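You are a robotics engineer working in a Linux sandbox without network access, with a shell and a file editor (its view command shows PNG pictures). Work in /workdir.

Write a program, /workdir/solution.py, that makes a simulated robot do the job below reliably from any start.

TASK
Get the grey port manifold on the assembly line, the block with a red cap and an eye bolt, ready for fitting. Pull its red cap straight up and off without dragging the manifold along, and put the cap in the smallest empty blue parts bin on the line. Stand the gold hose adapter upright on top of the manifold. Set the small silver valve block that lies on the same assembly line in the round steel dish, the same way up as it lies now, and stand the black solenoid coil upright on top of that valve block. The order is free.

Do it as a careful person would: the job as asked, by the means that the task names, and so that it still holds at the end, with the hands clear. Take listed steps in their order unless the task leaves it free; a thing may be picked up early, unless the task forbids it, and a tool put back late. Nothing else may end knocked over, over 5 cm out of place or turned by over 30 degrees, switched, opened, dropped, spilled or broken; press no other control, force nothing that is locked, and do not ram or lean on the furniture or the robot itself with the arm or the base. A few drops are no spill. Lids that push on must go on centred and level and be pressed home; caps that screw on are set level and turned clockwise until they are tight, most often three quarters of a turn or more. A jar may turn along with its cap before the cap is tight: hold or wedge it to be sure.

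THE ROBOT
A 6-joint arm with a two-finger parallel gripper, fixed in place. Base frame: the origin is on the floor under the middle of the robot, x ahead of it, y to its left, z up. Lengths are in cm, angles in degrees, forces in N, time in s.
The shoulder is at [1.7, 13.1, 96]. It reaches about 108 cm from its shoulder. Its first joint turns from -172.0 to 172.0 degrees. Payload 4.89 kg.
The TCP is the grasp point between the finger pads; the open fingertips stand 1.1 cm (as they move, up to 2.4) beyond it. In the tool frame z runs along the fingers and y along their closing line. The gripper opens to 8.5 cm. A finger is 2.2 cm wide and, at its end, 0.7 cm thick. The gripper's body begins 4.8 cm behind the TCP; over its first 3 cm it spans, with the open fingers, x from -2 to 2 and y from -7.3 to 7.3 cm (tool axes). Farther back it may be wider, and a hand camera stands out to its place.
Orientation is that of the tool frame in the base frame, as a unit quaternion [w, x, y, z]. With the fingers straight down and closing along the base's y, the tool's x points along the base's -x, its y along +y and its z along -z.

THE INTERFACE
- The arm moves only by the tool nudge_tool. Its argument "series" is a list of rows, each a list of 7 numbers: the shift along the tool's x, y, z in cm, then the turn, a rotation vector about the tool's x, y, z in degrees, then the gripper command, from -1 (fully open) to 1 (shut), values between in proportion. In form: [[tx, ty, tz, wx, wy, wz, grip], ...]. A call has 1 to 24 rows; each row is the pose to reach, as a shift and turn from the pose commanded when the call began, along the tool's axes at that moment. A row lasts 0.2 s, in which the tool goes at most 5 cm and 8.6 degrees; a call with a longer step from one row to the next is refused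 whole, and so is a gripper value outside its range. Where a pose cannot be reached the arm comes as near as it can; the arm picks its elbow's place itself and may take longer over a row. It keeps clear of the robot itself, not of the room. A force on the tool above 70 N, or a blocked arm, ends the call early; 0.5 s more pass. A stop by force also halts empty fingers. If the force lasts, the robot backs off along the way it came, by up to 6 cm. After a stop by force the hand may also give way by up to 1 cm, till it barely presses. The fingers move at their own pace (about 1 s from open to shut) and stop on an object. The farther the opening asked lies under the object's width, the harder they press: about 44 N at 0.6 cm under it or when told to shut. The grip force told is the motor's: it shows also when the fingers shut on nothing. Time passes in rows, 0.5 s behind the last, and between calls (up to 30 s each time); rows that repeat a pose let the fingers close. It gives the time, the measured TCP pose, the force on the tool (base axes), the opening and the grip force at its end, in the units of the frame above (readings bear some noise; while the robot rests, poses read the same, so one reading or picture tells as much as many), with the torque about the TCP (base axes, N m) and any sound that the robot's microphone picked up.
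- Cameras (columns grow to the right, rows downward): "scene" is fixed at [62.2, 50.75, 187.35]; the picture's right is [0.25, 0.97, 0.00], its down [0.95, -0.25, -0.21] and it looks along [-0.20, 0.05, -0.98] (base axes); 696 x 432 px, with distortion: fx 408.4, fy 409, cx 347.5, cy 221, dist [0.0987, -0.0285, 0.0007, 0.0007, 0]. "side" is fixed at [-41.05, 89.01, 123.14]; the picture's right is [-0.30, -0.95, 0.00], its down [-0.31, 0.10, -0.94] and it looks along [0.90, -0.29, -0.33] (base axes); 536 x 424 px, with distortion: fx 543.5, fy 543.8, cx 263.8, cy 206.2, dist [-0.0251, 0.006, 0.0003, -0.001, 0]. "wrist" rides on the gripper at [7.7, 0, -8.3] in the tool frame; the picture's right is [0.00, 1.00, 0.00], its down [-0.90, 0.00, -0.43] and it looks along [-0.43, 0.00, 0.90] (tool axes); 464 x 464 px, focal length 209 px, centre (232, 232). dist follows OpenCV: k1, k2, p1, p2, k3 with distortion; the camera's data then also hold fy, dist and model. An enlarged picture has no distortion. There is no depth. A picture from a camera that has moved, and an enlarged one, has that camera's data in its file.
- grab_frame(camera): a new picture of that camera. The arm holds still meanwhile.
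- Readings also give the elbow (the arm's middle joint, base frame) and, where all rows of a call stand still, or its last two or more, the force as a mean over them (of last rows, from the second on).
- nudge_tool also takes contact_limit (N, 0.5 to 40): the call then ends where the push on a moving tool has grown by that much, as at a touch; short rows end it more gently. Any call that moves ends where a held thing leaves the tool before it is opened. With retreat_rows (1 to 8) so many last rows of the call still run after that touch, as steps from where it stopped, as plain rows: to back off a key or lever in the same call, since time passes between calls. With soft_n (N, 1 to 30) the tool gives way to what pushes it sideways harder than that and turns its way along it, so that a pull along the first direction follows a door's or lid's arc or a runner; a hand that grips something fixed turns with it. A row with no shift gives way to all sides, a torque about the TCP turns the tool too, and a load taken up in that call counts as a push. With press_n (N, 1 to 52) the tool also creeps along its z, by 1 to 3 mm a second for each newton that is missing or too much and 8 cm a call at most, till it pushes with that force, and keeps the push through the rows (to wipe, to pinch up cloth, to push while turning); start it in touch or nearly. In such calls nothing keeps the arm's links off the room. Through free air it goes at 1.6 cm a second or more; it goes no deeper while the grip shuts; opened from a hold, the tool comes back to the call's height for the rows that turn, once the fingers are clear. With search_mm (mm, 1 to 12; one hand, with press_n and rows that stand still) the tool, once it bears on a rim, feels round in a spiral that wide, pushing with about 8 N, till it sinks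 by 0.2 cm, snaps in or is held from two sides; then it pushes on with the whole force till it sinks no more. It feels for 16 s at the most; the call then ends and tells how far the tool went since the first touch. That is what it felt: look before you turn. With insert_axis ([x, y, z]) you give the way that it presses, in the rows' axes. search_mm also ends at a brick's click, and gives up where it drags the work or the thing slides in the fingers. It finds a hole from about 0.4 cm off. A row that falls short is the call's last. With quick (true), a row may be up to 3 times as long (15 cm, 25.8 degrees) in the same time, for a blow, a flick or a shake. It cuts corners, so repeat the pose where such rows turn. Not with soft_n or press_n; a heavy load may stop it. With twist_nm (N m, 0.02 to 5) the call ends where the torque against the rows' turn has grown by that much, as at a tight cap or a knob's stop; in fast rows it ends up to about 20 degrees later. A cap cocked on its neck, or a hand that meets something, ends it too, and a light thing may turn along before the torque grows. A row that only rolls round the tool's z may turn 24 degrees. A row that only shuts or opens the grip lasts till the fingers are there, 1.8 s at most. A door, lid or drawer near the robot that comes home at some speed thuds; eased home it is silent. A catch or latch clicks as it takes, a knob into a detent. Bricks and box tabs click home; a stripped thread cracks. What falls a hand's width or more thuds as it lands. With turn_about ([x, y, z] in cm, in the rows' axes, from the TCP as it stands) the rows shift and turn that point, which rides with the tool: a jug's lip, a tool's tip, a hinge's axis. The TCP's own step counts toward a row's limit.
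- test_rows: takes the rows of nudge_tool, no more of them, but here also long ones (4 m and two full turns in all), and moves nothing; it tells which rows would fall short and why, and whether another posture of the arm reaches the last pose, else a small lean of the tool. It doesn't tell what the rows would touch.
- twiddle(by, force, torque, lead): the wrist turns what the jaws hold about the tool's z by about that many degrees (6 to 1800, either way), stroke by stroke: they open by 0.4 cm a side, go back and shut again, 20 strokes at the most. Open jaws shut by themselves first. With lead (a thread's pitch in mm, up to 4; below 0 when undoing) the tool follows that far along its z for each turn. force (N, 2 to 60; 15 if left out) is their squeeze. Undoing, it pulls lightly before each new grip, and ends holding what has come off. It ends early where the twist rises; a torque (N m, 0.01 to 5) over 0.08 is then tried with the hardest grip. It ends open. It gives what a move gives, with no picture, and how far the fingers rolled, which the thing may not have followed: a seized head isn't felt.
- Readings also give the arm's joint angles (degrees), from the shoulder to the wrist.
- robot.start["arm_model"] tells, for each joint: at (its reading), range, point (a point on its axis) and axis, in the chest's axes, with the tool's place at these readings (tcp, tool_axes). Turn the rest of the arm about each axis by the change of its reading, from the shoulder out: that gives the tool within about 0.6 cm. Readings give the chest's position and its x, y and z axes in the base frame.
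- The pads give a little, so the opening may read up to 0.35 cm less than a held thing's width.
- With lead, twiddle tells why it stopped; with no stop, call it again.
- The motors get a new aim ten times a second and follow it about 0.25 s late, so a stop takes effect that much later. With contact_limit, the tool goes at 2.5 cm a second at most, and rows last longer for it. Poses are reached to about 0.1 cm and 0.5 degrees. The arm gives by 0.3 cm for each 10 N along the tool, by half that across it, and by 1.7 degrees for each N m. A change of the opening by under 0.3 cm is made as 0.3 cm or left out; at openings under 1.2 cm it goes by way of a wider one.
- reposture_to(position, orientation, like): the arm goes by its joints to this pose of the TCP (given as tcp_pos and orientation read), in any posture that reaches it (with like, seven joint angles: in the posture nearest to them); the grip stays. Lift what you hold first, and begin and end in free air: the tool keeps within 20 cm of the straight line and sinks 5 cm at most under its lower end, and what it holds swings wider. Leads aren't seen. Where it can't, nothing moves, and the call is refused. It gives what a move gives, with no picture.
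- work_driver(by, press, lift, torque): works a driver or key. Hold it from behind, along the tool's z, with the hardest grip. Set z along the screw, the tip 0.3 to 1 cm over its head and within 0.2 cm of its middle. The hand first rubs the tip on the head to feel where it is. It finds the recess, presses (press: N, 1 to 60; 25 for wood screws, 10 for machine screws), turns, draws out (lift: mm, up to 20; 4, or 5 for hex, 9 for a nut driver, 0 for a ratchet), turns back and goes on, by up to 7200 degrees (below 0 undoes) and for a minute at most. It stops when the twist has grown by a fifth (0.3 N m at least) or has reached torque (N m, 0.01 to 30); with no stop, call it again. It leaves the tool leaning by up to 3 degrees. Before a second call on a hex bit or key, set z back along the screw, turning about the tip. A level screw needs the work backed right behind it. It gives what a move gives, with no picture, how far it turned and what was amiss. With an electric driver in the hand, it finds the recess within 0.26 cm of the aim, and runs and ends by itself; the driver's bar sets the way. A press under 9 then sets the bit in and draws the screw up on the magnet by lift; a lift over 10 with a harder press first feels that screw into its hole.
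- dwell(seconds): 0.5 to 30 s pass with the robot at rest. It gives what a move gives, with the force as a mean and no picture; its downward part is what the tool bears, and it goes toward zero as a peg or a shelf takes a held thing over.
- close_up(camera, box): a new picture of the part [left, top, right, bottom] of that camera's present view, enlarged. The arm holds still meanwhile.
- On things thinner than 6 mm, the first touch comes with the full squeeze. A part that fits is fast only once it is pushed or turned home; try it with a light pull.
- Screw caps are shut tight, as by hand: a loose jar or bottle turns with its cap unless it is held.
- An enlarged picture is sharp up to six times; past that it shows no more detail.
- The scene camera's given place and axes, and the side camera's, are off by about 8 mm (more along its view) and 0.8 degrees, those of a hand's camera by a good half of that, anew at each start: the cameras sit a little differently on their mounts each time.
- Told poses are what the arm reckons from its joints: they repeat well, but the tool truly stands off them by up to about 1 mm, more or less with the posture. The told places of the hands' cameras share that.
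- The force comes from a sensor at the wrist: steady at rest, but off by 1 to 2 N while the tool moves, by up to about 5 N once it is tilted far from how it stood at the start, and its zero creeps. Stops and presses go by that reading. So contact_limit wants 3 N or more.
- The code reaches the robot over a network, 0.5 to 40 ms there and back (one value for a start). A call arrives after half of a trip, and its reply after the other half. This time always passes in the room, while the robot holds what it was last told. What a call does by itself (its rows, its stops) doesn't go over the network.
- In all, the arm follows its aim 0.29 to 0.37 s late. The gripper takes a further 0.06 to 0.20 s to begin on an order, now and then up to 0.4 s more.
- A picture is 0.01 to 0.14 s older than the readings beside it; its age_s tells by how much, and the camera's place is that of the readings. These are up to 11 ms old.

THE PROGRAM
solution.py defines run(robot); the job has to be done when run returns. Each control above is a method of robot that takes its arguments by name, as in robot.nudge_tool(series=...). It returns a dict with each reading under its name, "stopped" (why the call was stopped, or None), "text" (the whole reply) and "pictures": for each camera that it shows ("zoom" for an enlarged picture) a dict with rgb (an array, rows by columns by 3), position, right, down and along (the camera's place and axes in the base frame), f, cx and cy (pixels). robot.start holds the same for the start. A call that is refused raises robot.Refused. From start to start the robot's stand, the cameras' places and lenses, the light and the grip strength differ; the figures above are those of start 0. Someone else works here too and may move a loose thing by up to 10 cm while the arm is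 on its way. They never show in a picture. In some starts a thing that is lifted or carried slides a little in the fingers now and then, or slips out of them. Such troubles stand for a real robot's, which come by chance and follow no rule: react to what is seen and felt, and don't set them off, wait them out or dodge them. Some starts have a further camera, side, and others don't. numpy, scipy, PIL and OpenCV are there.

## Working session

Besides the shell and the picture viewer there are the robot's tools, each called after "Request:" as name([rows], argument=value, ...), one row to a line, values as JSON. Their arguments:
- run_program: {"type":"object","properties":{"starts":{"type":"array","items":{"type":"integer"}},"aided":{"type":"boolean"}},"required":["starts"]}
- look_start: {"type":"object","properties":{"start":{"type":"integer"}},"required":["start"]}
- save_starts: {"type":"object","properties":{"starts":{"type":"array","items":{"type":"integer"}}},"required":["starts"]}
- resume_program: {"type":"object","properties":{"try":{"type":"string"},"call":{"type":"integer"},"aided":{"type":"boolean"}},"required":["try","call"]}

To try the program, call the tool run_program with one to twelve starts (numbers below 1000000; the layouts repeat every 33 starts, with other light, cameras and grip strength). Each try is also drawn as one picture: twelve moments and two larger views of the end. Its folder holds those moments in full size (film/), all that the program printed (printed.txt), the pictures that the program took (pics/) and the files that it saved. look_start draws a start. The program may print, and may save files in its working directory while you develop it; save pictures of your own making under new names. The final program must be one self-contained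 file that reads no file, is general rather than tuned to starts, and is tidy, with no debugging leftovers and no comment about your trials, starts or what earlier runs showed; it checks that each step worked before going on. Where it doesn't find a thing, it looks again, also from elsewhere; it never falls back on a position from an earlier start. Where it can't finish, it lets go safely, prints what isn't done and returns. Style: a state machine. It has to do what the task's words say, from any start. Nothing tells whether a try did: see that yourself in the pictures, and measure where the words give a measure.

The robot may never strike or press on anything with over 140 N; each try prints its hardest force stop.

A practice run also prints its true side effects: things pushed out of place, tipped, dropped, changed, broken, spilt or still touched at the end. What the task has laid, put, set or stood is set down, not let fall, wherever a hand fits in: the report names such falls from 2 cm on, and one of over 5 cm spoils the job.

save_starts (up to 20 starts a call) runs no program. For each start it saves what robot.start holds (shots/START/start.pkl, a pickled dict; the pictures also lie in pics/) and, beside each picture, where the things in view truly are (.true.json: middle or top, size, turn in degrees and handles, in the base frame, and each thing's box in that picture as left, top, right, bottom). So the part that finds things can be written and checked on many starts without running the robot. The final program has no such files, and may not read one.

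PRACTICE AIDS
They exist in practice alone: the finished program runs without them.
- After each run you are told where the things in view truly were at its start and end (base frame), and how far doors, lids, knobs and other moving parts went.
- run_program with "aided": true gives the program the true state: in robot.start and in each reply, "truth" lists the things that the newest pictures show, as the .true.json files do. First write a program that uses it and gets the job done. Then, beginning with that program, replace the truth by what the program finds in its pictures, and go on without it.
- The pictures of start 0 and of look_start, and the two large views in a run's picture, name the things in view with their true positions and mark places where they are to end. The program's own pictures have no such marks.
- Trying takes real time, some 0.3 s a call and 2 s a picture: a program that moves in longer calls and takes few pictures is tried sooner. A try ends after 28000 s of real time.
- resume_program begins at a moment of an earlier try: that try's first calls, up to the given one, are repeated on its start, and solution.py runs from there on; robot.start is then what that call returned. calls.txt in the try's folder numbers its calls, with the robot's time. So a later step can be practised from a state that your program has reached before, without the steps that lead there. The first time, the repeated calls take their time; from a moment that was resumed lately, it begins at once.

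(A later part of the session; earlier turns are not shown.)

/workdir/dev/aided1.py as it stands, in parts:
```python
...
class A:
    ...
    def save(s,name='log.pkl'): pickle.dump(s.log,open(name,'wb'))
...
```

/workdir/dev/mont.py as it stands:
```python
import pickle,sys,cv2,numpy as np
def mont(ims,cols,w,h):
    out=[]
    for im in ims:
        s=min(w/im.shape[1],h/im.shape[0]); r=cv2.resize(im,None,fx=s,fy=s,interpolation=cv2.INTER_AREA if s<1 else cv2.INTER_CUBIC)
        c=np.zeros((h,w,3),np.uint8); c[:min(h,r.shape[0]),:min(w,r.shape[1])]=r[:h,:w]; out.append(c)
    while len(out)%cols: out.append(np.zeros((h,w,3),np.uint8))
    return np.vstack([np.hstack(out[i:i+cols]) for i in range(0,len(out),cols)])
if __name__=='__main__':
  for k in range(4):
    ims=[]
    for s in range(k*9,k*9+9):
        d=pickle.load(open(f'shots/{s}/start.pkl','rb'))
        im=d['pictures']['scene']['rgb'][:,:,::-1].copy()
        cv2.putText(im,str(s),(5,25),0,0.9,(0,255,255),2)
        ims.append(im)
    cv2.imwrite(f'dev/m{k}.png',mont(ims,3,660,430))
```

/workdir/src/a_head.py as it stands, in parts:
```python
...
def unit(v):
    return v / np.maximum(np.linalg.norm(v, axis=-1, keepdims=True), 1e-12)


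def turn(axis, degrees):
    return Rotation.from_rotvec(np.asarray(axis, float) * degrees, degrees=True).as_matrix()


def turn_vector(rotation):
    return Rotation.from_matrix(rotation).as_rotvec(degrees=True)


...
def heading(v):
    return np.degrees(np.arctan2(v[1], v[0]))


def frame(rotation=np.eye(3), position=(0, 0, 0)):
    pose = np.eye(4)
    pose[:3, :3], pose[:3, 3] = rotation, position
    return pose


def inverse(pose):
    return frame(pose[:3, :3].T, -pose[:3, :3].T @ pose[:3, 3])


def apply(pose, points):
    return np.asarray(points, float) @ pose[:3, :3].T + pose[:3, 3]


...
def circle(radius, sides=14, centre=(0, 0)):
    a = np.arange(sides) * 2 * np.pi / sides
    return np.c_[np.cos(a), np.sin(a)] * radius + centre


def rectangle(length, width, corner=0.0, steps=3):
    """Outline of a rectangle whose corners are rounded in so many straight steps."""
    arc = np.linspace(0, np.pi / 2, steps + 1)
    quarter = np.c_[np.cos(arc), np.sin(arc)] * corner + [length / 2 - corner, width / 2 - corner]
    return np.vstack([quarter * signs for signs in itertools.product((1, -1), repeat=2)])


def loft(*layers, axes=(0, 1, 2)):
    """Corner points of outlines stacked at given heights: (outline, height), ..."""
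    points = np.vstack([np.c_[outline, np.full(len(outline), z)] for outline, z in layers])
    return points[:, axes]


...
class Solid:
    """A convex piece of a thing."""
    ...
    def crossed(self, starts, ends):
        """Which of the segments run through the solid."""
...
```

```bash
cd /workdir; cat > src/b_models.py <<'E'


# ---------------------------------------------------------------------------------- the things

@dataclass
class Mark:
    """A round hole or spot in a face; the colour is None unless it can be relied on."""
    centre: tuple
    normal: np.ndarray
    radius: float
    colour: str = None


class Model:
    """A thing's shape in its own frame, whose origin is the middle of its foot."""

    def __init__(self, name, solids, marks=(), period=360, spacing=0.3):
        self.name, self.solids, self.period = name, solids, period
        self.corners = np.vstack([s.corners for s in solids])
        self.height = self.corners[:, 2].max()
        self.middle = Z * self.height / 2
        self.radius = np.linalg.norm(self.corners - self.middle, axis=1).max()
        edges, patches = [], []
        for index, solid in enumerate(solids):
            for a, b, left, right in solid.edges():
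                length = np.linalg.norm(b - a)
                count = int(length / spacing + 0.6)
                edges += [(a + (b - a) * (k + 0.5) / count, (b - a) / length, left, right,
                           unit(left + right), index, solid.colour) for k in range(count)]
            if solid.colour in COLOURS:
                for corners, plane in zip(solid.hull.points[solid.hull.simplices],
                                          solid.hull.equations):
                    patches.append((corners.mean(axis=0), plane[:3], index, solid.colour))
        for mark in marks:
            centre = np.array(mark.centre, float)
            index = int(np.argmin([abs(s.distance(centre[None])[0]) for s in solids]))
            u = np.roll(mark.normal, 1)
            for c, s in circle(1.0, max(8, int(2 * np.pi * mark.radius / spacing))):
                outward = c * u + s * np.cross(mark.normal, u)
                edges.append((centre + mark.radius * outward, np.cross(mark.normal, outward),
                              mark.normal, mark.normal, outward, index, mark.colour or "grey"))
        self.edges = [np.array(column) for column in zip(*edges)]
        self.patches = [np.array(column) for column in zip(*patches)]

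    def distance(self, pose, points):
        local = apply(inverse(pose), points)
        return np.min([s.distance(local) for s in self.solids], axis=0)

    def rested(self, rotation, place):
        """The pose, thus turned, whose middle is over the place and whose lowest point is at it."""
        position = place - rotation @ self.middle
        position[2] = place[2] - (self.corners @ rotation[2]).min()
        return frame(rotation, position)


COLOURS = ("red", "gold", "blue", "black")
MANIFOLD_TOP, PORT, EYE = 5.6, np.array([3.0, 0.0, 5.6]), (-3.3, 0.0)
DISH_FLOOR, BIN_FLOOR = 1.4, 0.3

MANIFOLD = Model("manifold", [
    Solid(loft((rectangle(12, 9, 0.7), 0), (rectangle(11.9, 8.9, 0.7), MANIFOLD_TOP))),
    Solid(loft((circle(1.3, centre=EYE), MANIFOLD_TOP), (circle(0.8, centre=EYE), 6.6))),
    Solid(loft(*[(circle(r, 16, (EYE[0], 8.95)), y)
                 for r, y in ((2.1, -0.55), (2.5, -0.25), (2.5, 0.25), (2.1, 0.55))],
               axes=(0, 2, 1)), "smooth"),
], spacing=0.4)

CAP = Model("cap", [
    Solid(loft((circle(1.65), 0), (circle(1.65), 0.35)), "red"),
    Solid(loft((circle(1.33), 0.35), (circle(1.24), 2.2)), "red"),
], period=0, spacing=0.2)

ADAPTER = Model("adapter", [
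    Solid(loft((circle(1.56, 6), 0), (circle(1.56, 6), 0.9)), "gold"),
    Solid(loft((circle(1.06), 0.9), (circle(1.06), 3.05), (circle(0.72), 3.8)), "gold"),
], [Mark((0, 0, 3.8), Z, 0.5)], period=60, spacing=0.15)

COIL = Model("coil", [
    Solid(loft((rectangle(4.4, 4.4, 0.7), 0), (rectangle(4.4, 4.4, 0.7), 5.2)), "black"),
    Solid(box((-1.35, 1.35), (-3.4, -2.2), (1.3, 4.1))),
], spacing=0.25)

BLOCK = Model("valve block", [
    Solid(loft((rectangle(7, 5, 0.3, 1), 0), (rectangle(7, 5, 0.3, 1), 5))),
    Solid(loft(*[(circle(1.2, 6, (0, 2.5)), x) for x in (-4.1, -3.5)], axes=(2, 0, 1)), "gold"),
], [Mark((x, 0, 5), Z, 0.57, "black") for x in (-1.3, 1.3)]
    + [Mark((x, y, 5), Z, 0.3) for x in (-2.7, 2.7) for y in (-1.7, 1.7)], spacing=0.25)

DISH = Model("dish", [Solid(loft((circle(6.6, 32), 0), (circle(7.35, 32), 4.2)), "smooth")],
             period=0, spacing=0.4)


def bin_model(length, width, height):
    rim = rectangle(length, width, 1.0)
    foot = rectangle(length - 0.6 * height, width - 0.6 * height, 0.8)
    return Model("bin", [Solid(loft((rim, height - 0.9), (rim, height)), "blue"),
                         Solid(loft((foot, 0), (rim * 0.9, height - 0.9)), "blue")],
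                 period=180, spacing=0.5)


# ---------------------------------------------------------------------------------- the hand

FULL_OPENING = 8.5
CAMERA_BOX = np.array([8.2, 0.0, -9.3])


def fingertip(opening):
    """How far the fingertips stand beyond the TCP: they swing forward as they shut."""
    swing = 0.645 - (FULL_OPENING - opening) / 11.43
    return 5.715 * np.sqrt(1 - swing ** 2) - 3.27


def hand_solids(opening):
    """Fingers, linkage, body and camera in the tool frame."""
    y, z = opening / 2, fingertip(opening)
    crank = (6.2 - 0.08 * (FULL_OPENING - opening), -8.7 + 0.28 * (FULL_OPENING - opening))

    def link(half_width, thickness, *joints):
        outline = np.vstack([circle(thickness / 2, 8, joint) for joint in joints])
        return loft((outline, -half_width), (outline, half_width), axes=(2, 0, 1))

    finger = [box((-1.1, 1.1), (y, y + 0.75), (z - 3.75, z)),
              link(1.35, 1.1, (y + 0.9, z - 2.2), (y + 0.75, z - 4.45), (y + 2.55, z - 5.1)),
              link(1.95, 1.1, (y + 0.75, z - 4.45), (1.3, -7.75)),
              link(1.35, 1.1, (y + 2.55, z - 5.1), crank)]
    body = [loft((rectangle(4.0, 7.8), -6.7), (circle(3.9, 12), -10.0)),
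            loft((circle(3.9, 12), -10.0), (circle(4.0, 12), -20.0)),
            box((-7.0, -3.5), (-1.8, 1.8), (-14.0, -9.5))]
    return [Solid(p) for p in finger + [f * (1, -1, 1) for f in finger] + body]
E
cat > src/c_vision.py <<'E'


# ---------------------------------------------------------------------------------- seeing

class View:
    """One picture, with its camera, and the solids of the hand where they are in the way."""

    def __init__(self, picture, mount=np.eye(4), screens=()):
        self.told = frame(np.c_[picture["right"], picture["down"], picture["along"]],
                          picture["position"])
        self.mount, self.screens = mount, list(screens)
        self.focal = np.array([picture["f"], picture.get("fy", picture["f"])])
        self.centre = np.array([picture["cx"], picture["cy"]], float)
        self.dist = picture.get("dist")
        rgb = cv2.GaussianBlur(picture["rgb"].astype(np.float32), (0, 0), 0.7)
        self.size = np.array(rgb.shape[1::-1])
        self.tone = np.log(rgb + 20)
        r, g, b = np.moveaxis(rgb / (rgb.sum(axis=2, keepdims=True) + 25), 2, 0)
        self.light = rgb.mean(axis=2)
        red = (r - np.maximum(g, b) - 0.15) / 0.2
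        strengths = {"red": red,
                     "gold": np.minimum((np.minimum(g, r - 0.04) - b - 0.05) / 0.1, 2 - red),
                     "blue": (b - r - 0.08) / 0.16,
                     "black": (0.55 - self.light / np.percentile(self.light, 90)) / 0.3}
        self.colour = np.clip(np.dstack([strengths[c] for c in COLOURS]), 0, 1).astype(np.float32)

    @property
    def camera(self):
        return self.told @ self.mount

    @property
    def eye(self):
        return self.camera[:3, 3]

    def project(self, points):
        local = apply(inverse(self.camera), points)
        flat = local[..., :2] / np.maximum(local[..., 2:], 1e-3)
        if self.dist is not None:
            k1, k2, p1, p2, k3 = self.dist
            x, y = flat[..., 0], flat[..., 1]
            r2 = np.minimum(x * x + y * y, 2.0)
            radial = 1 + r2 * (k1 + r2 * (k2 + r2 * k3))
            flat = np.stack([x * radial + 2 * p1 * x * y + p2 * (r2 + 2 * x * x),
                             y * radial + 2 * p2 * x * y + p1 * (r2 + 2 * y * y)], axis=-1)
        return flat * self.focal + self.centre - 0.5

    def ray(self, pixel):
        flat = (np.asarray(pixel, float) + 0.5 - self.centre) / self.focal
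        if self.dist is not None:
            flat = cv2.undistortPoints(flat.reshape(1, 1, 2), np.eye(3), self.dist).ravel()
        return unit(self.camera[:3, :3] @ np.append(flat, 1))

    def inside(self, pixels, margin=2):
        return ((pixels >= margin) & (pixels < self.size - 1 - margin)).all(axis=-1)

    def sees(self, points):
        """Which points lie in the picture with no screen before them."""
        seen = self.inside(self.project(points))
        for pose, solids in self.screens:
            local, eye = apply(inverse(pose), points), apply(inverse(pose), self.eye)
            for solid in solids:
                seen &= ~solid.crossed(local, eye)
        return seen

    @staticmethod
    def sample(image, pixels):
        return cv2.remap(image, np.clip(pixels, -9, 9999).astype(np.float32), None,
                         cv2.INTER_LINEAR, borderMode=cv2.BORDER_REPLICATE)

    def blobs(self, colour, least=6):
        """The pixels of each patch of a colour."""
        mask = (self.colour[..., COLOURS.index(colour)] > 0.5).astype(np.uint8)
        count, labels, stats, _ = cv2.connectedComponentsWithStats(mask)
        return [np.argwhere(labels == k)[:, ::-1] for k in range(1, count) if stats[k, 4] >= least]


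def unhidden(model, points, owner, eye):
    """Which of the model's points are not behind another of its solids, seen from the eye."""
    seen = np.ones(len(points), bool)
    for index, solid in enumerate(model.solids):
        seen &= (owner == index) | ~solid.crossed(points + 0.03 * unit(eye - points), eye)
    return seen


def outline(model, eye):
    """The model's edges that show from the eye: points, tangents, outward directions, and the
    index of the colour that ends at each, or -1."""
    points, tangents, left, right, outward, owner, colours = model.edges
    sight = unit(eye - points)
    facing = np.c_[(left * sight).sum(axis=1), (right * sight).sum(axis=1)] > 0.02
    bend = (left * right).sum(axis=1)
    border = (facing.sum(axis=1) == 1) | (facing[:, 0] & (bend > 0.9999))
    crease = facing.all(axis=1) & (bend < 0.55) & (colours != "black")
    seen = (border | crease) & unhidden(model, points, owner, eye)
    colour = np.array([COLOURS.index(c) if c in COLOURS else -1 for c in colours])
    for index, solid in enumerate(model.solids):
        backed = solid.crossed(points + 0.05 * outward, points - 30 * sight) & (owner != index)
        seen &= ~(border & backed & (colours == solid.colour) & (colour >= 0))
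    return points[seen], tangents[seen], outward[seen], np.where(border, colour, -1)[seen]


class EdgeMatch:
    """The edges that a picture has near the outline of a model at a pose."""

    def __init__(self, view, model, pose, reach):
        points, tangents, outward, colour = outline(model, apply(inverse(pose), view.eye))
        points = apply(pose, points)
        tangents, outward = tangents @ pose[:3, :3].T, outward @ pose[:3, :3].T
        seen = view.sees(points) & view.sees(points + 0.15 * outward)
        self.count, self.share = seen.sum(), seen.mean() if len(seen) else 0
        if self.count < 8:
            return
        self.points, colour = points[seen], colour[seen]
        pixels = view.project(self.points)
        slope = np.stack([view.project(self.points + 0.01 * a) - pixels for a in (X, Y, Z)], 2) * 100
        along = unit(np.einsum("nij,nj->ni", slope, tangents[seen]))
        across = along[:, ::-1] * (1, -1)
        across *= np.sign(np.einsum("ni,nij,nj->n", across, slope, outward[seen]) + 1e-9)[:, None]
        self.gradient = np.einsum("ni,nij->nj", across, slope)
        scale = np.linalg.norm(self.gradient, axis=1)
        self.gradient /= scale[:, None]
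        self.pixel = 1 / np.median(scale)

        step = max(0.7 * self.pixel, 0.02)
        offsets = np.arange(-int(reach / step) - 4, int(reach / step) + 5) * step
        lines = pixels[:, None] + offsets[:, None] * (across * scale[:, None])[:, None]
        sideways = (along * scale[:, None])[:, None] * max(self.pixel, 0.04)

        def slopes(image):
            profile = sum(view.sample(image, lines + k * sideways) for k in range(-2, 3)) / 5
            return gaussian_filter1d(profile, 1.0, axis=1, order=1)

        plain = np.sqrt((slopes(view.tone) ** 2).mean(axis=2)) / 0.012
        tinted = -slopes(view.colour)[np.arange(self.count), :, colour] / 0.06
        response = np.where((colour >= 0)[:, None], tinted, plain)
        before, here, after = response[:, :-2], response[:, 1:-1], response[:, 2:]
        peak = (here > before) & (here >= after) & (here > 0)
        fine = 0.5 * (before - after) / np.minimum(before - 2 * here + after, -1e-6)
        self.offsets = offsets[1:-1] + np.where(peak, fine, 0) * step
        self.strength = np.where(peak, here ** 2 / (here ** 2 + 1), 0)

    def pull(self, expected, spread):
        """For each point, the offset of its likely edge, and how far to trust that."""
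        spread = max(spread, 0.7 * self.pixel)
        weights = self.strength * np.exp(-0.5 * ((self.offsets - expected[:, None]) / spread) ** 2)
        total = weights.sum(axis=1) + 1e-9
        return (weights * self.offsets).sum(axis=1) / total, total / (total + 0.2)

    def support(self):
        if self.count < 8:
            return 0.0
        near = np.abs(self.offsets) < max(0.11, 1.1 * self.pixel)
        return np.minimum(1, 1.5 * (self.strength * near).max(axis=1)).mean()


def colour_support(view, model, pose):
    """The share of the model's coloured faces that show their colour; 1 if none is in view."""
    if not model.patches:
        return 1.0
    points, normals, owner, colours = model.patches
    eye = apply(inverse(pose), view.eye)
    seen = (normals * unit(eye - points)).sum(axis=1) > 0.3
    seen &= unhidden(model, points, owner, eye) & view.sees(apply(pose, points))
    if seen.sum() < 3:
        return 1.0
    values = view.sample(view.colour, view.project(apply(pose, points[seen]))[None])[0]
    return (values[np.arange(seen.sum()), [COLOURS.index(c) for c in colours[seen]]] > 0.4).mean()


@dataclass
class Fit:
    pose: np.ndarray
    score: float
    share: float


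RESTING = (3, 3, 1e-3, 1e-3, 1e-3, 30)
FREE = (3, 3, 3, 30, 30, 30)
MOUNT_PLAY = (0.5, 0.5, 0.5, 0.6, 0.6, 0.6)


def fit(views, model, pose, play=RESTING, axes=np.eye(3), reach=0.8, calibrate=False):
    """Draws the model onto the edges in the views. The play says how far it may shift along and
    turn about the axes. To calibrate, the camera's mount is fitted too, and set in the views."""
    play = np.r_[play, MOUNT_PLAY if calibrate else np.full(6, 1e-6)]
    play[[3, 4, 5, 9, 10, 11]] *= np.pi / 180
    prior, gone = np.diag(play ** -2.0), np.zeros(12)
    for spread in np.geomspace(reach / 2, 0.05, 9 if calibrate else 5):
        matches = [(v, EdgeMatch(v, model, pose, 2.5 * spread)) for v in views]
        middle, terms = apply(pose, model.middle), []
        for view, match in matches:
            if match.count >= 8:
                g, lens = match.gradient, view.camera[:3, :3]
                terms.append((match, np.c_[g @ axes, np.cross(match.points - middle, g) @ axes,
                                           -g @ lens, -np.cross(match.points - view.eye, g) @ lens]))
        step = np.zeros(12)
        for _ in range(5):
            matrix, vector = prior.copy(), -prior @ gone
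            for match, rows in terms:
                offset, trust = match.pull(rows @ step, spread)
                weighted = rows.T * trust / (0.1 + spread) ** 2
                matrix += weighted @ rows
                vector += weighted @ offset
            step = np.linalg.solve(matrix, vector)
        gone += step
        twist = turn(axes @ step[3:6], 180 / np.pi)
        pose = frame(twist, middle + axes @ step[:3] - twist @ middle) @ pose
        if calibrate:
            for view in views:
                view.mount = view.mount @ frame(turn(step[9:], 180 / np.pi), step[6:9])
    matches = [EdgeMatch(v, model, pose, 0.2) for v in views]
    scores = [m.support() * min(1, colour_support(v, model, pose) / 0.8)
              for v, m in zip(views, matches)]
    return Fit(pose, min(scores), min(m.share for m in matches))
E
cat > dev/build.sh <<'E'
#!/bin/bash
cd /workdir; cat src/[a-y]_*.py > dev/sol.py
E
chmod +x dev/build.sh; dev/build.sh
cat > dev/util.py <<'E'
import sys,pickle; sys.path.insert(0,'/workdir/dev')
import numpy as np,cv2
np.set_printoptions(precision=2,suppress=True,linewidth=160)
import sol as S
from mont import mont
NAMES={'port manifold':'MANIFOLD','port cap':'CAP','hose adapter':'ADAPTER','new solenoid coil':'COIL','valve block':'BLOCK','steel parts dish':'DISH'}
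def tpose(t):
    R=S.turn(S.Z,t['yaw']); p=np.array([*t['centre'][:2],t['foot_top_z'][0]])
    if t['name']=='new solenoid coil': p=p+R@[0,0.6,0]
    return S.frame(R,p)
def draw(pic,view,items,sc=1):
    im=cv2.resize(pic['rgb'][:,:,::-1].copy(),None,fx=sc,fy=sc,interpolation=cv2.INTER_CUBIC)
    for model,pose in items:
        pts,_,_,col=S.outline(model,S.apply(S.inverse(pose),view.eye)); P=S.apply(pose,pts); ok=view.sees(P)
        for u,c in zip(view.project(P)[ok],col[ok]):
            cv2.circle(im,tuple((((u+0.5)*sc-0.5)*16).round().astype(int)),16,(0,255,0) if c<0 else (255,0,255),-1,cv2.LINE_AA,4)
    return im
def drawsolids(im,view,pose,solids,sc=1):
    for s in solids:
        for a,b,_,_ in s.edges():
            P=S.apply(pose,np.linspace(a,b,12)); loc=S.apply(S.inverse(view.camera),P); u=view.project(P)[loc[:,2]>1]
            if len(u)>1: cv2.polylines(im,[(np.clip(u,-3000,3000)*sc).round().astype(np.int32)],False,(0,255,255),1,cv2.LINE_AA)
    return im
def txt(im,s): cv2.putText(im,s,(5,20),0,0.6,(0,0,255),2); return im
E
cat > dev/t1.py <<'E'
from util import *
import time
L=pickle.load(open('runs/004_start2/log.pkl','rb'))
T={t['name']:t for l in L for t in l['truth']}
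vs=[S.View(L[i]['pic']) for i in (13,15,17)]
t0=time.time()
f=S.fit(vs,S.MANIFOLD,tpose(T['port manifold']),play=(3,3,1e-3,1e-3,1e-3,30),reach=1.5,calibrate=True)
M=vs[0].mount
print(time.time()-t0,f.pose[:3,3],S.heading(f.pose[:3,0]),f.score,M[:3,3],S.turn_vector(M[:3,:3]))
np.save('dev/mount2.npy',M)
ims=[]
for i in range(1,33,2):
    l=L[i]; n=l['tag'][:-2]; n={'valve':'valve block'}.get(n,n); m=getattr(S,NAMES[n])
    v=S.View(l['pic'],M); t0=time.time(); f=S.fit([v],m,tpose(T[n]))
    print(i,n,f.pose[:3,3]-tpose(T[n])[:3,3],round(S.heading(f.pose[:3,0]),1),round(f.score,2),round(time.time()-t0,2))
    it=[(m,f.pose)]
    if m is S.MANIFOLD: it.append((S.CAP,f.pose@S.frame(position=S.PORT)))
    ims.append(draw(l['pic'],v,it))
cv2.imwrite('dev/a.png',mont(ims,4,464,464))
E
cd /workdir; PYTHONPATH=dev python3 dev/t1.py
```

```text
Traceback (most recent call last):
  File "/workdir/dev/t1.py", line 1, in <module>
    from util import *
  File "/workdir/dev/util.py", line 2, in <module>
    import numpy as np,cv2
ModuleNotFoundError: No module named 'cv2'
```

View /workdir/dev/a.png

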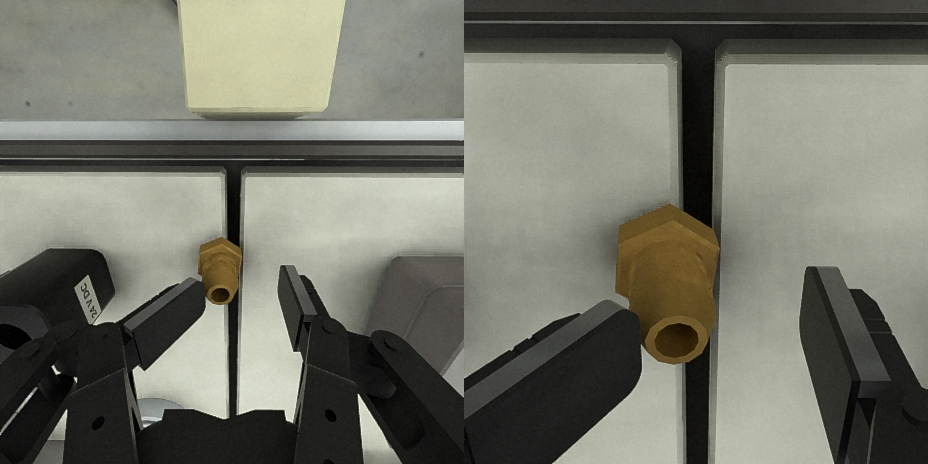

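```bash
cd /workdir; python3 dev/t1.py
```

```text
0.20640897750854492 [61.93 19.96 78.  ] 0.0836895907227029 0.9233999 [ 0.2   0.2  -0.26] [ 0.73  0.14 -0.16]
1 hose adapter [-0.09 -0.04  0.  ] 0.1 1.0 0.02
3 hose adapter [-0.07  0.01 -0.  ] -0.3 0.98 0.02
5 hose adapter [-0.09 -0.07 -0.  ] 0.6 0.99 0.02
7 new solenoid coil [-0.1  -0.06 -0.  ] 0.3 1.0 0.02
9 new solenoid coil [-0.14 -0.   -0.  ] -0.9 0.8 0.02
11 new solenoid coil [-0.15 -0.04 -0.  ] 0.9 0.76 0.03
13 port manifold [-0.07 -0.03  0.  ] 0.1 0.97 0.03
15 port manifold [-0.07 -0.04 -0.  ] -0.1 0.93 0.03
17 port manifold [-0.08 -0.03 -0.  ] 0.3 0.92 0.03
19 steel parts dish [-0.21 -0.21  0.  ] -0.5 0.98 0.02
21 steel parts dish [-0.16 -0.12  0.  ] 1.0 0.94 0.02
23 steel parts dish [-0.29 -0.03 -0.  ] 0.8 1.0 0.02
25 valve block [-0.16 -0.04 -0.  ] 20.5 0.95 0.03
27 valve block [-0.18 -0.09 -0.  ] 20.0 0.96 0.03
29 valve block [-0.17 -0.01 -0.  ] 20.8 0.87 0.03
31 valve block [-0.1  -0.02 -0.  ] 20.2 0.96 0.03
```

View /workdir/dev/a.png

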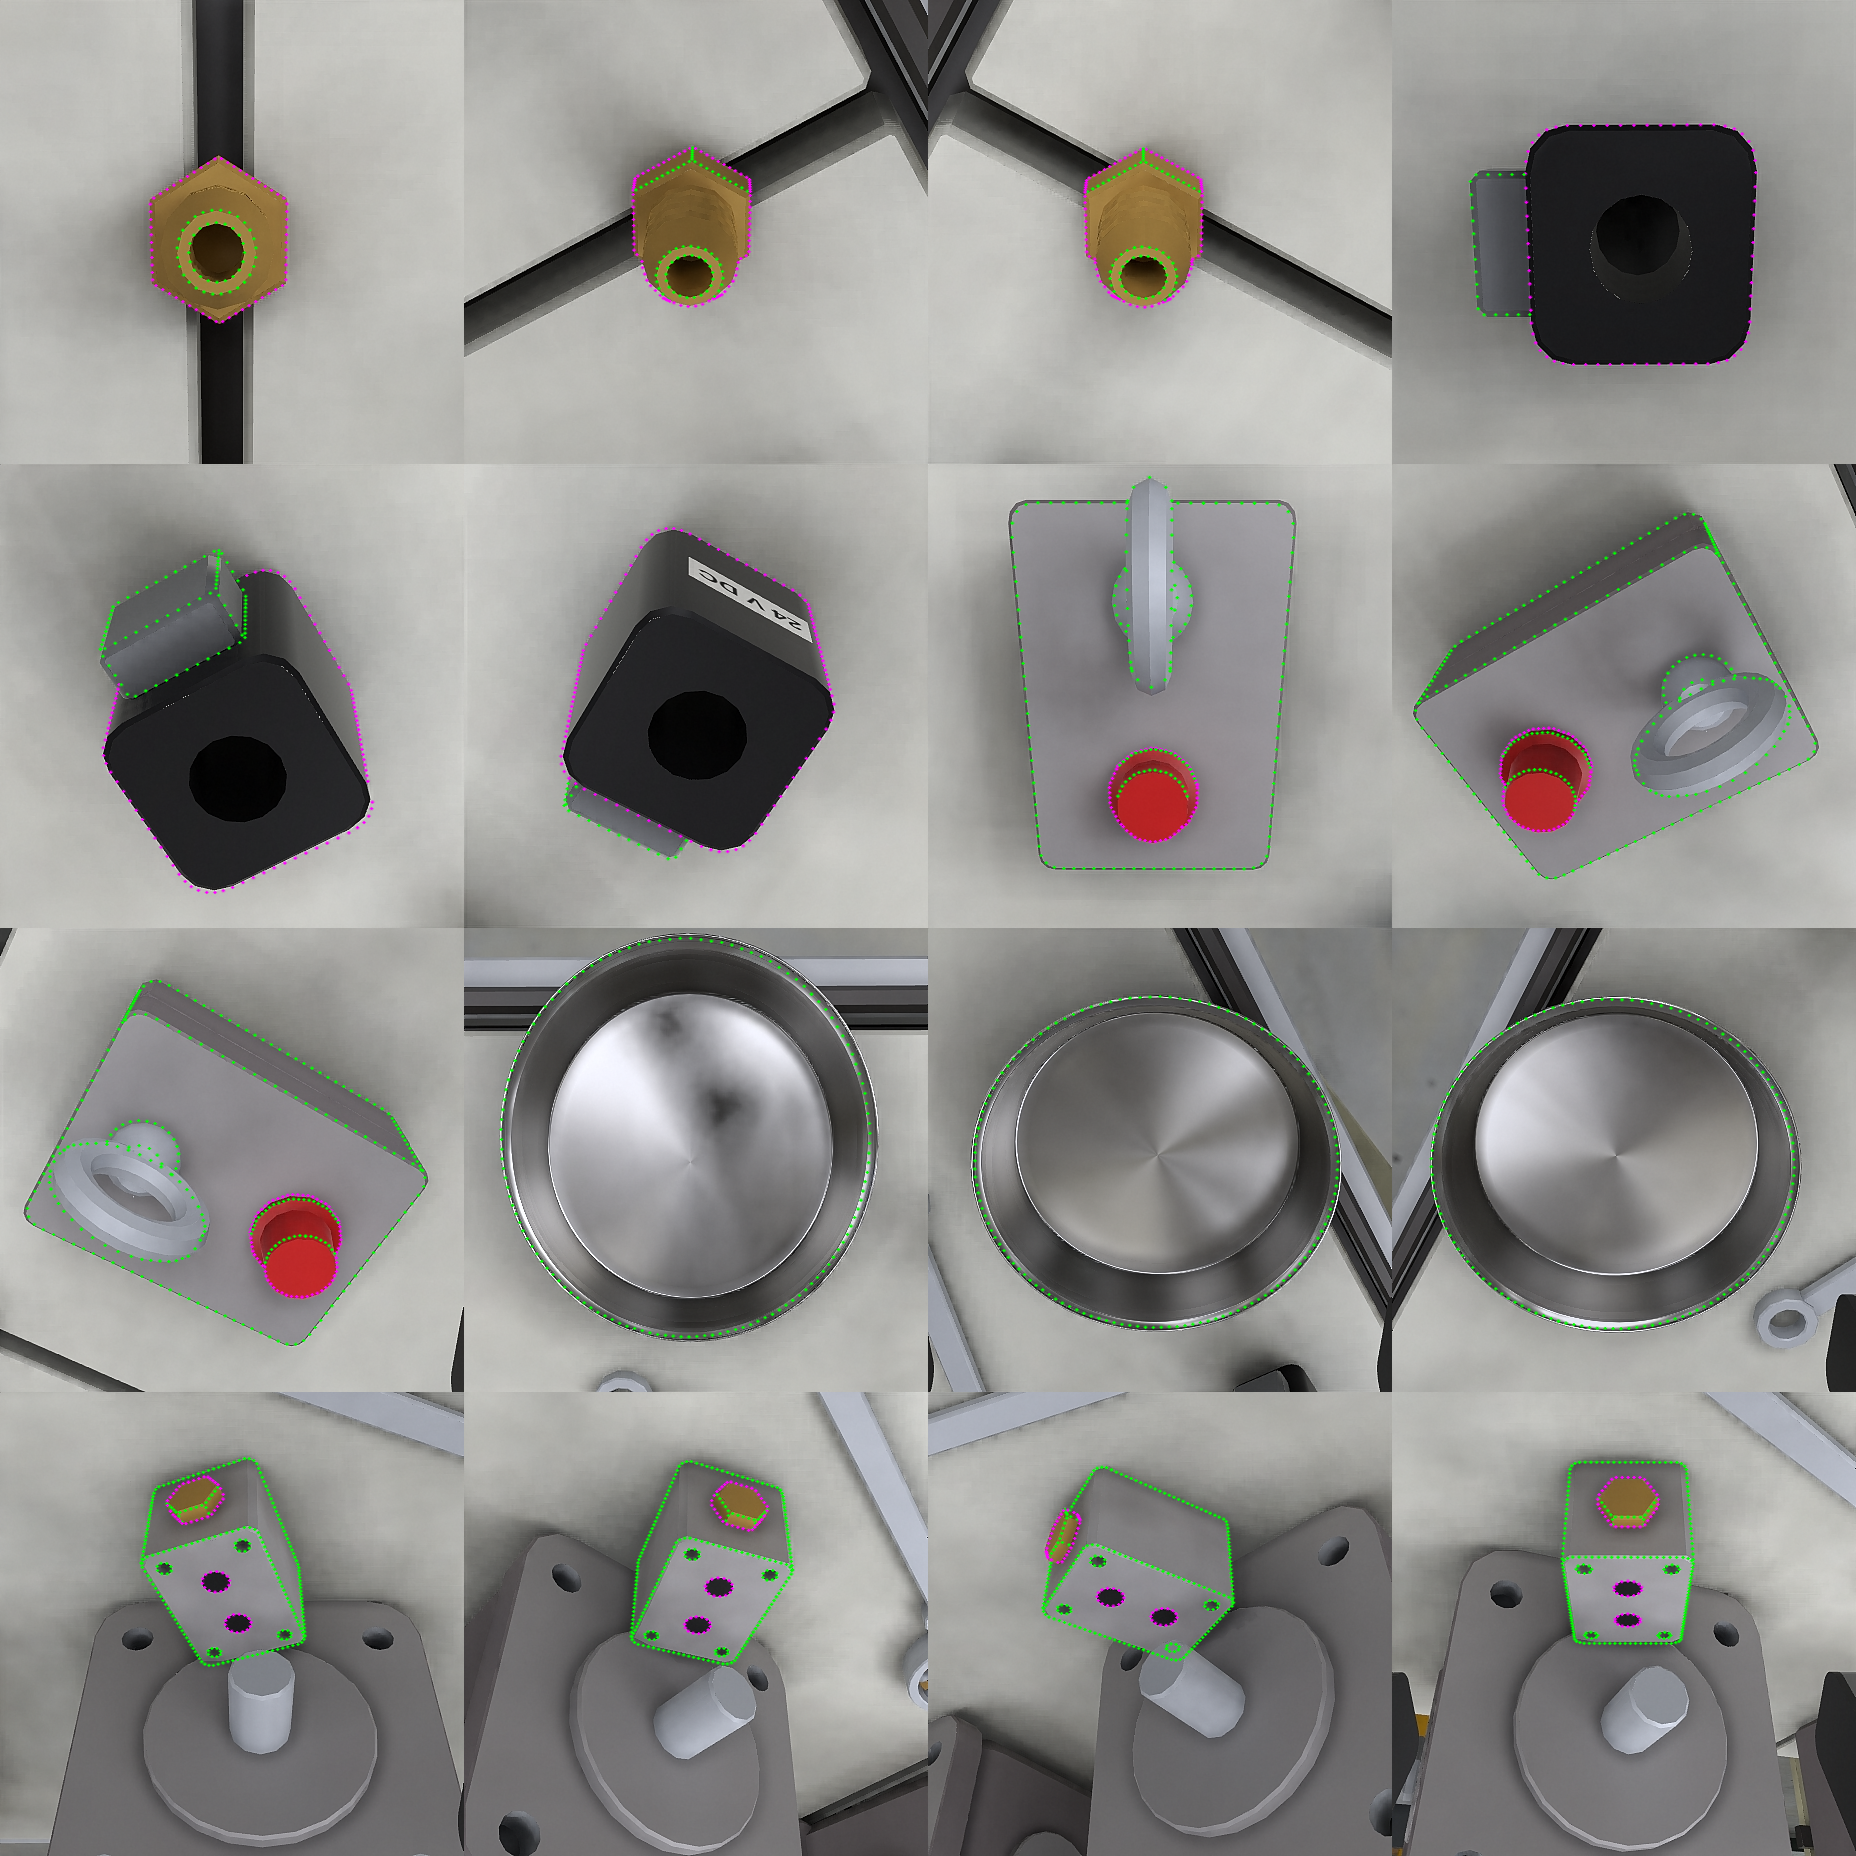

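```bash
cd /workdir; cat > dev/t2.py <<'E'
from util import *
L=pickle.load(open('runs/005_start2/log.pkl','rb')); M=np.load('dev/mount2.npy')
ims=[]
cam=S.box((-1.5,1.5),(-1.5,1.5),(-1.5,1.5))+S.CAMERA_BOX
for i in (0,15,36,4,17,27,40,8,33):
    l=L[i]; w=l['cam']=='wrist'; v=S.View(l['pic'],M if w else np.eye(4))
    T=S.frame(l['R'],l['p'])
    if not w:
        # side camera is off by some pixels: shift it by the known truth
        n='port manifold' if i in(4,8) else 'valve block' if i in (27,) else None
        v.centre+=np.array(OFF:=(0,0))
    im=l['pic']['rgb'][:,:,::-1].copy()
    im=(255*(im/255.)**0.6).astype(np.uint8)
    if not w:
        th=[t for t in l['truth'] if t['name'] in NAMES and t['name'] not in('steel parts dish',)]
        best=None
        for t in th:
            b=np.array(t['box']); m=getattr(S,NAMES[t['name']])
            if b.min()>3 and b[2]<530 and b[3]<415 and t['name'] in('valve block','new solenoid coil','hose adapter','port cap'):
                u=v.project(S.apply(tpose(t),m.solids[0].corners if t['name']=='valve block' else m.corners)); best=(b[:2]+b[2:])/2-(u.min(0)+u.max(0))/2
        print(i,best)
        if best is not None: v.centre+=best
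    ims.append(drawsolids(im,v,T,S.hand_solids(l['grip'])+([] if w else [S.Solid(cam)])))
cv2.imwrite('dev/a.png',mont(ims,3,560,464))
E
python3 dev/t2.py
```

```text
Traceback (most recent call last):
  File "/workdir/dev/t2.py", line 18, in <module>
    b=np.array(t['box']); m=getattr(S,NAMES[t['name']])
               ~^^^^^^^
KeyError: 'box'
```

View /workdir/dev/a.png

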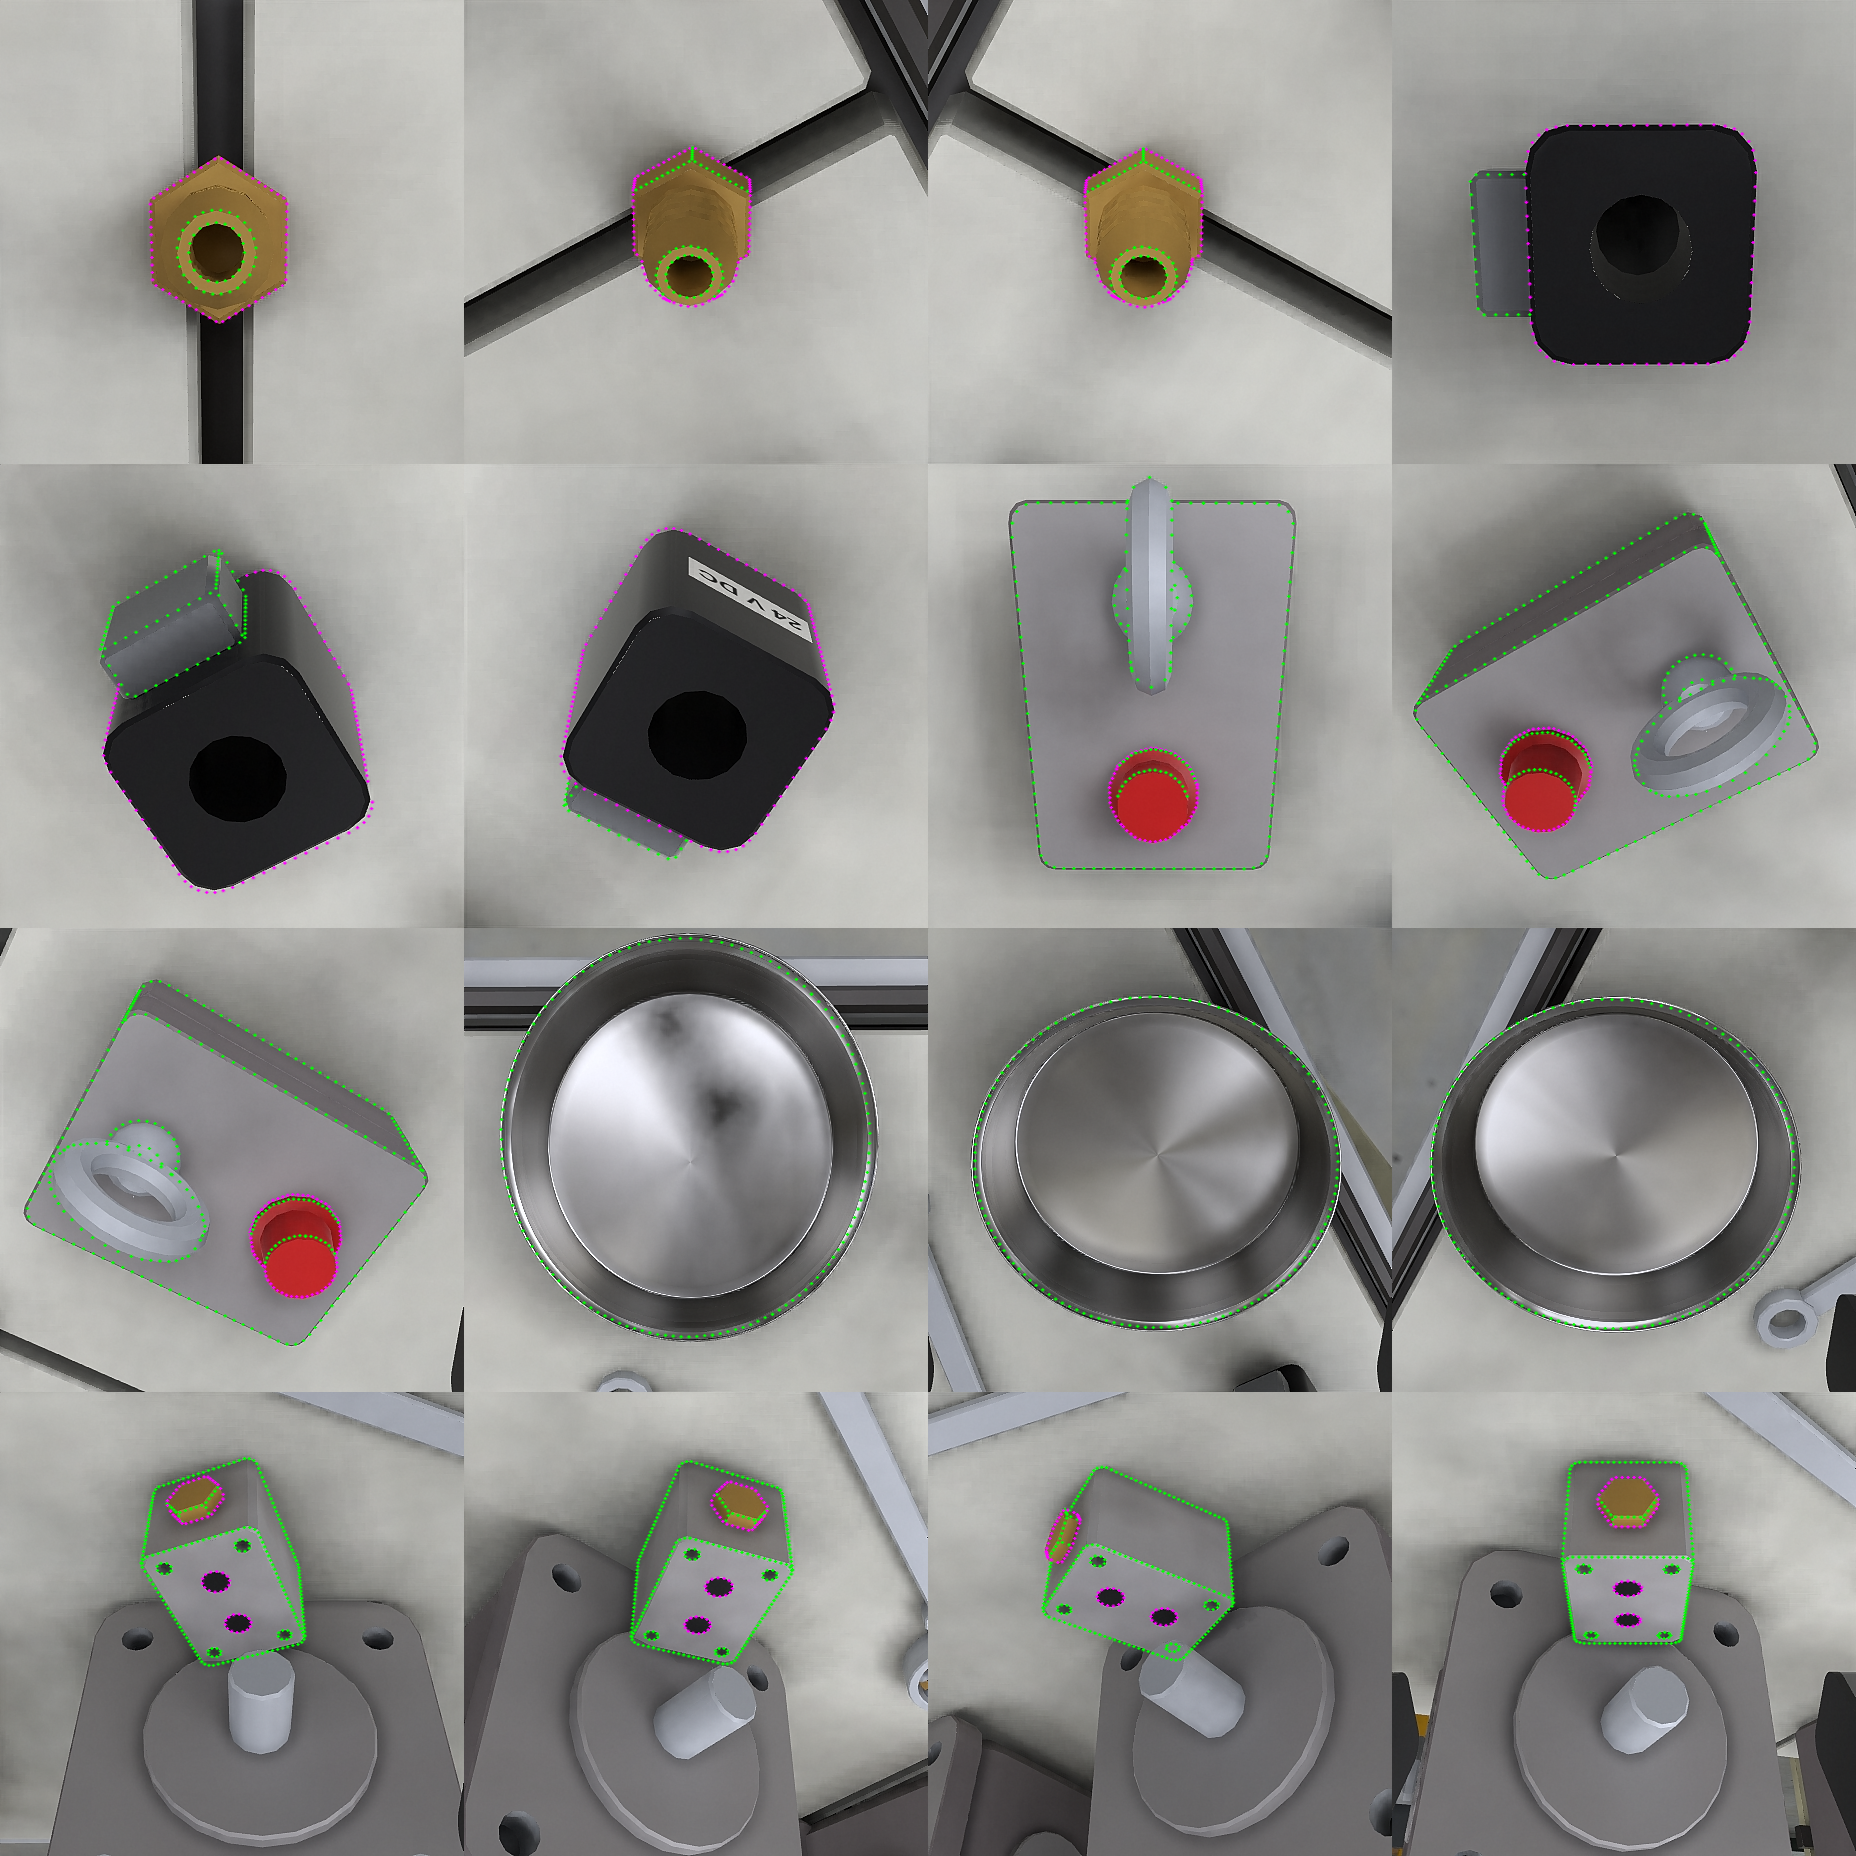

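```bash
cd /workdir; rm -f dev/a.png; cat > dev/t2.py <<'E'
from util import *
L4=pickle.load(open('runs/004_start2/log.pkl','rb'))
T={t['name']:t for l in L4 for t in l['truth']}
v=S.View(L4[39]['pic']); best=None
for dx in np.arange(-.9,1,.45):
  for dy in np.arange(-.9,1,.45):
    v.mount=S.frame(S.turn([dx,dy,0],1))
    f=S.fit([v],S.MANIFOLD,tpose(T['port manifold']),play=(1e-3,)*6,calibrate=True)
    if best is None or f.score>best[0]: best=(f.score,v.mount)
print(best[0]); MS=best[1]
L=pickle.load(open('runs/005_start2/log.pkl','rb')); M=np.load('dev/mount2.npy')
ims=[]
cam=S.box((-1.5,1.5),(-1.5,1.5),(-1.5,1.5))+S.CAMERA_BOX
for i in (0,15,36,4,27,40):
    l=L[i]; w=l['cam']=='wrist'; v=S.View(l['pic'],M if w else MS)
    T=S.frame(l['R'],l['p'])
    im=l['pic']['rgb'][:,:,::-1].copy()
    im=(255*(im/255.)**0.6).astype(np.uint8)
    ims.append(drawsolids(im,v,T,S.hand_solids(l['grip'])+([] if w else [S.Solid(cam)])))
cv2.imwrite('dev/a.png',mont(ims,3,540,464))
E
python3 dev/t2.py
```

```text
0.8462391
```

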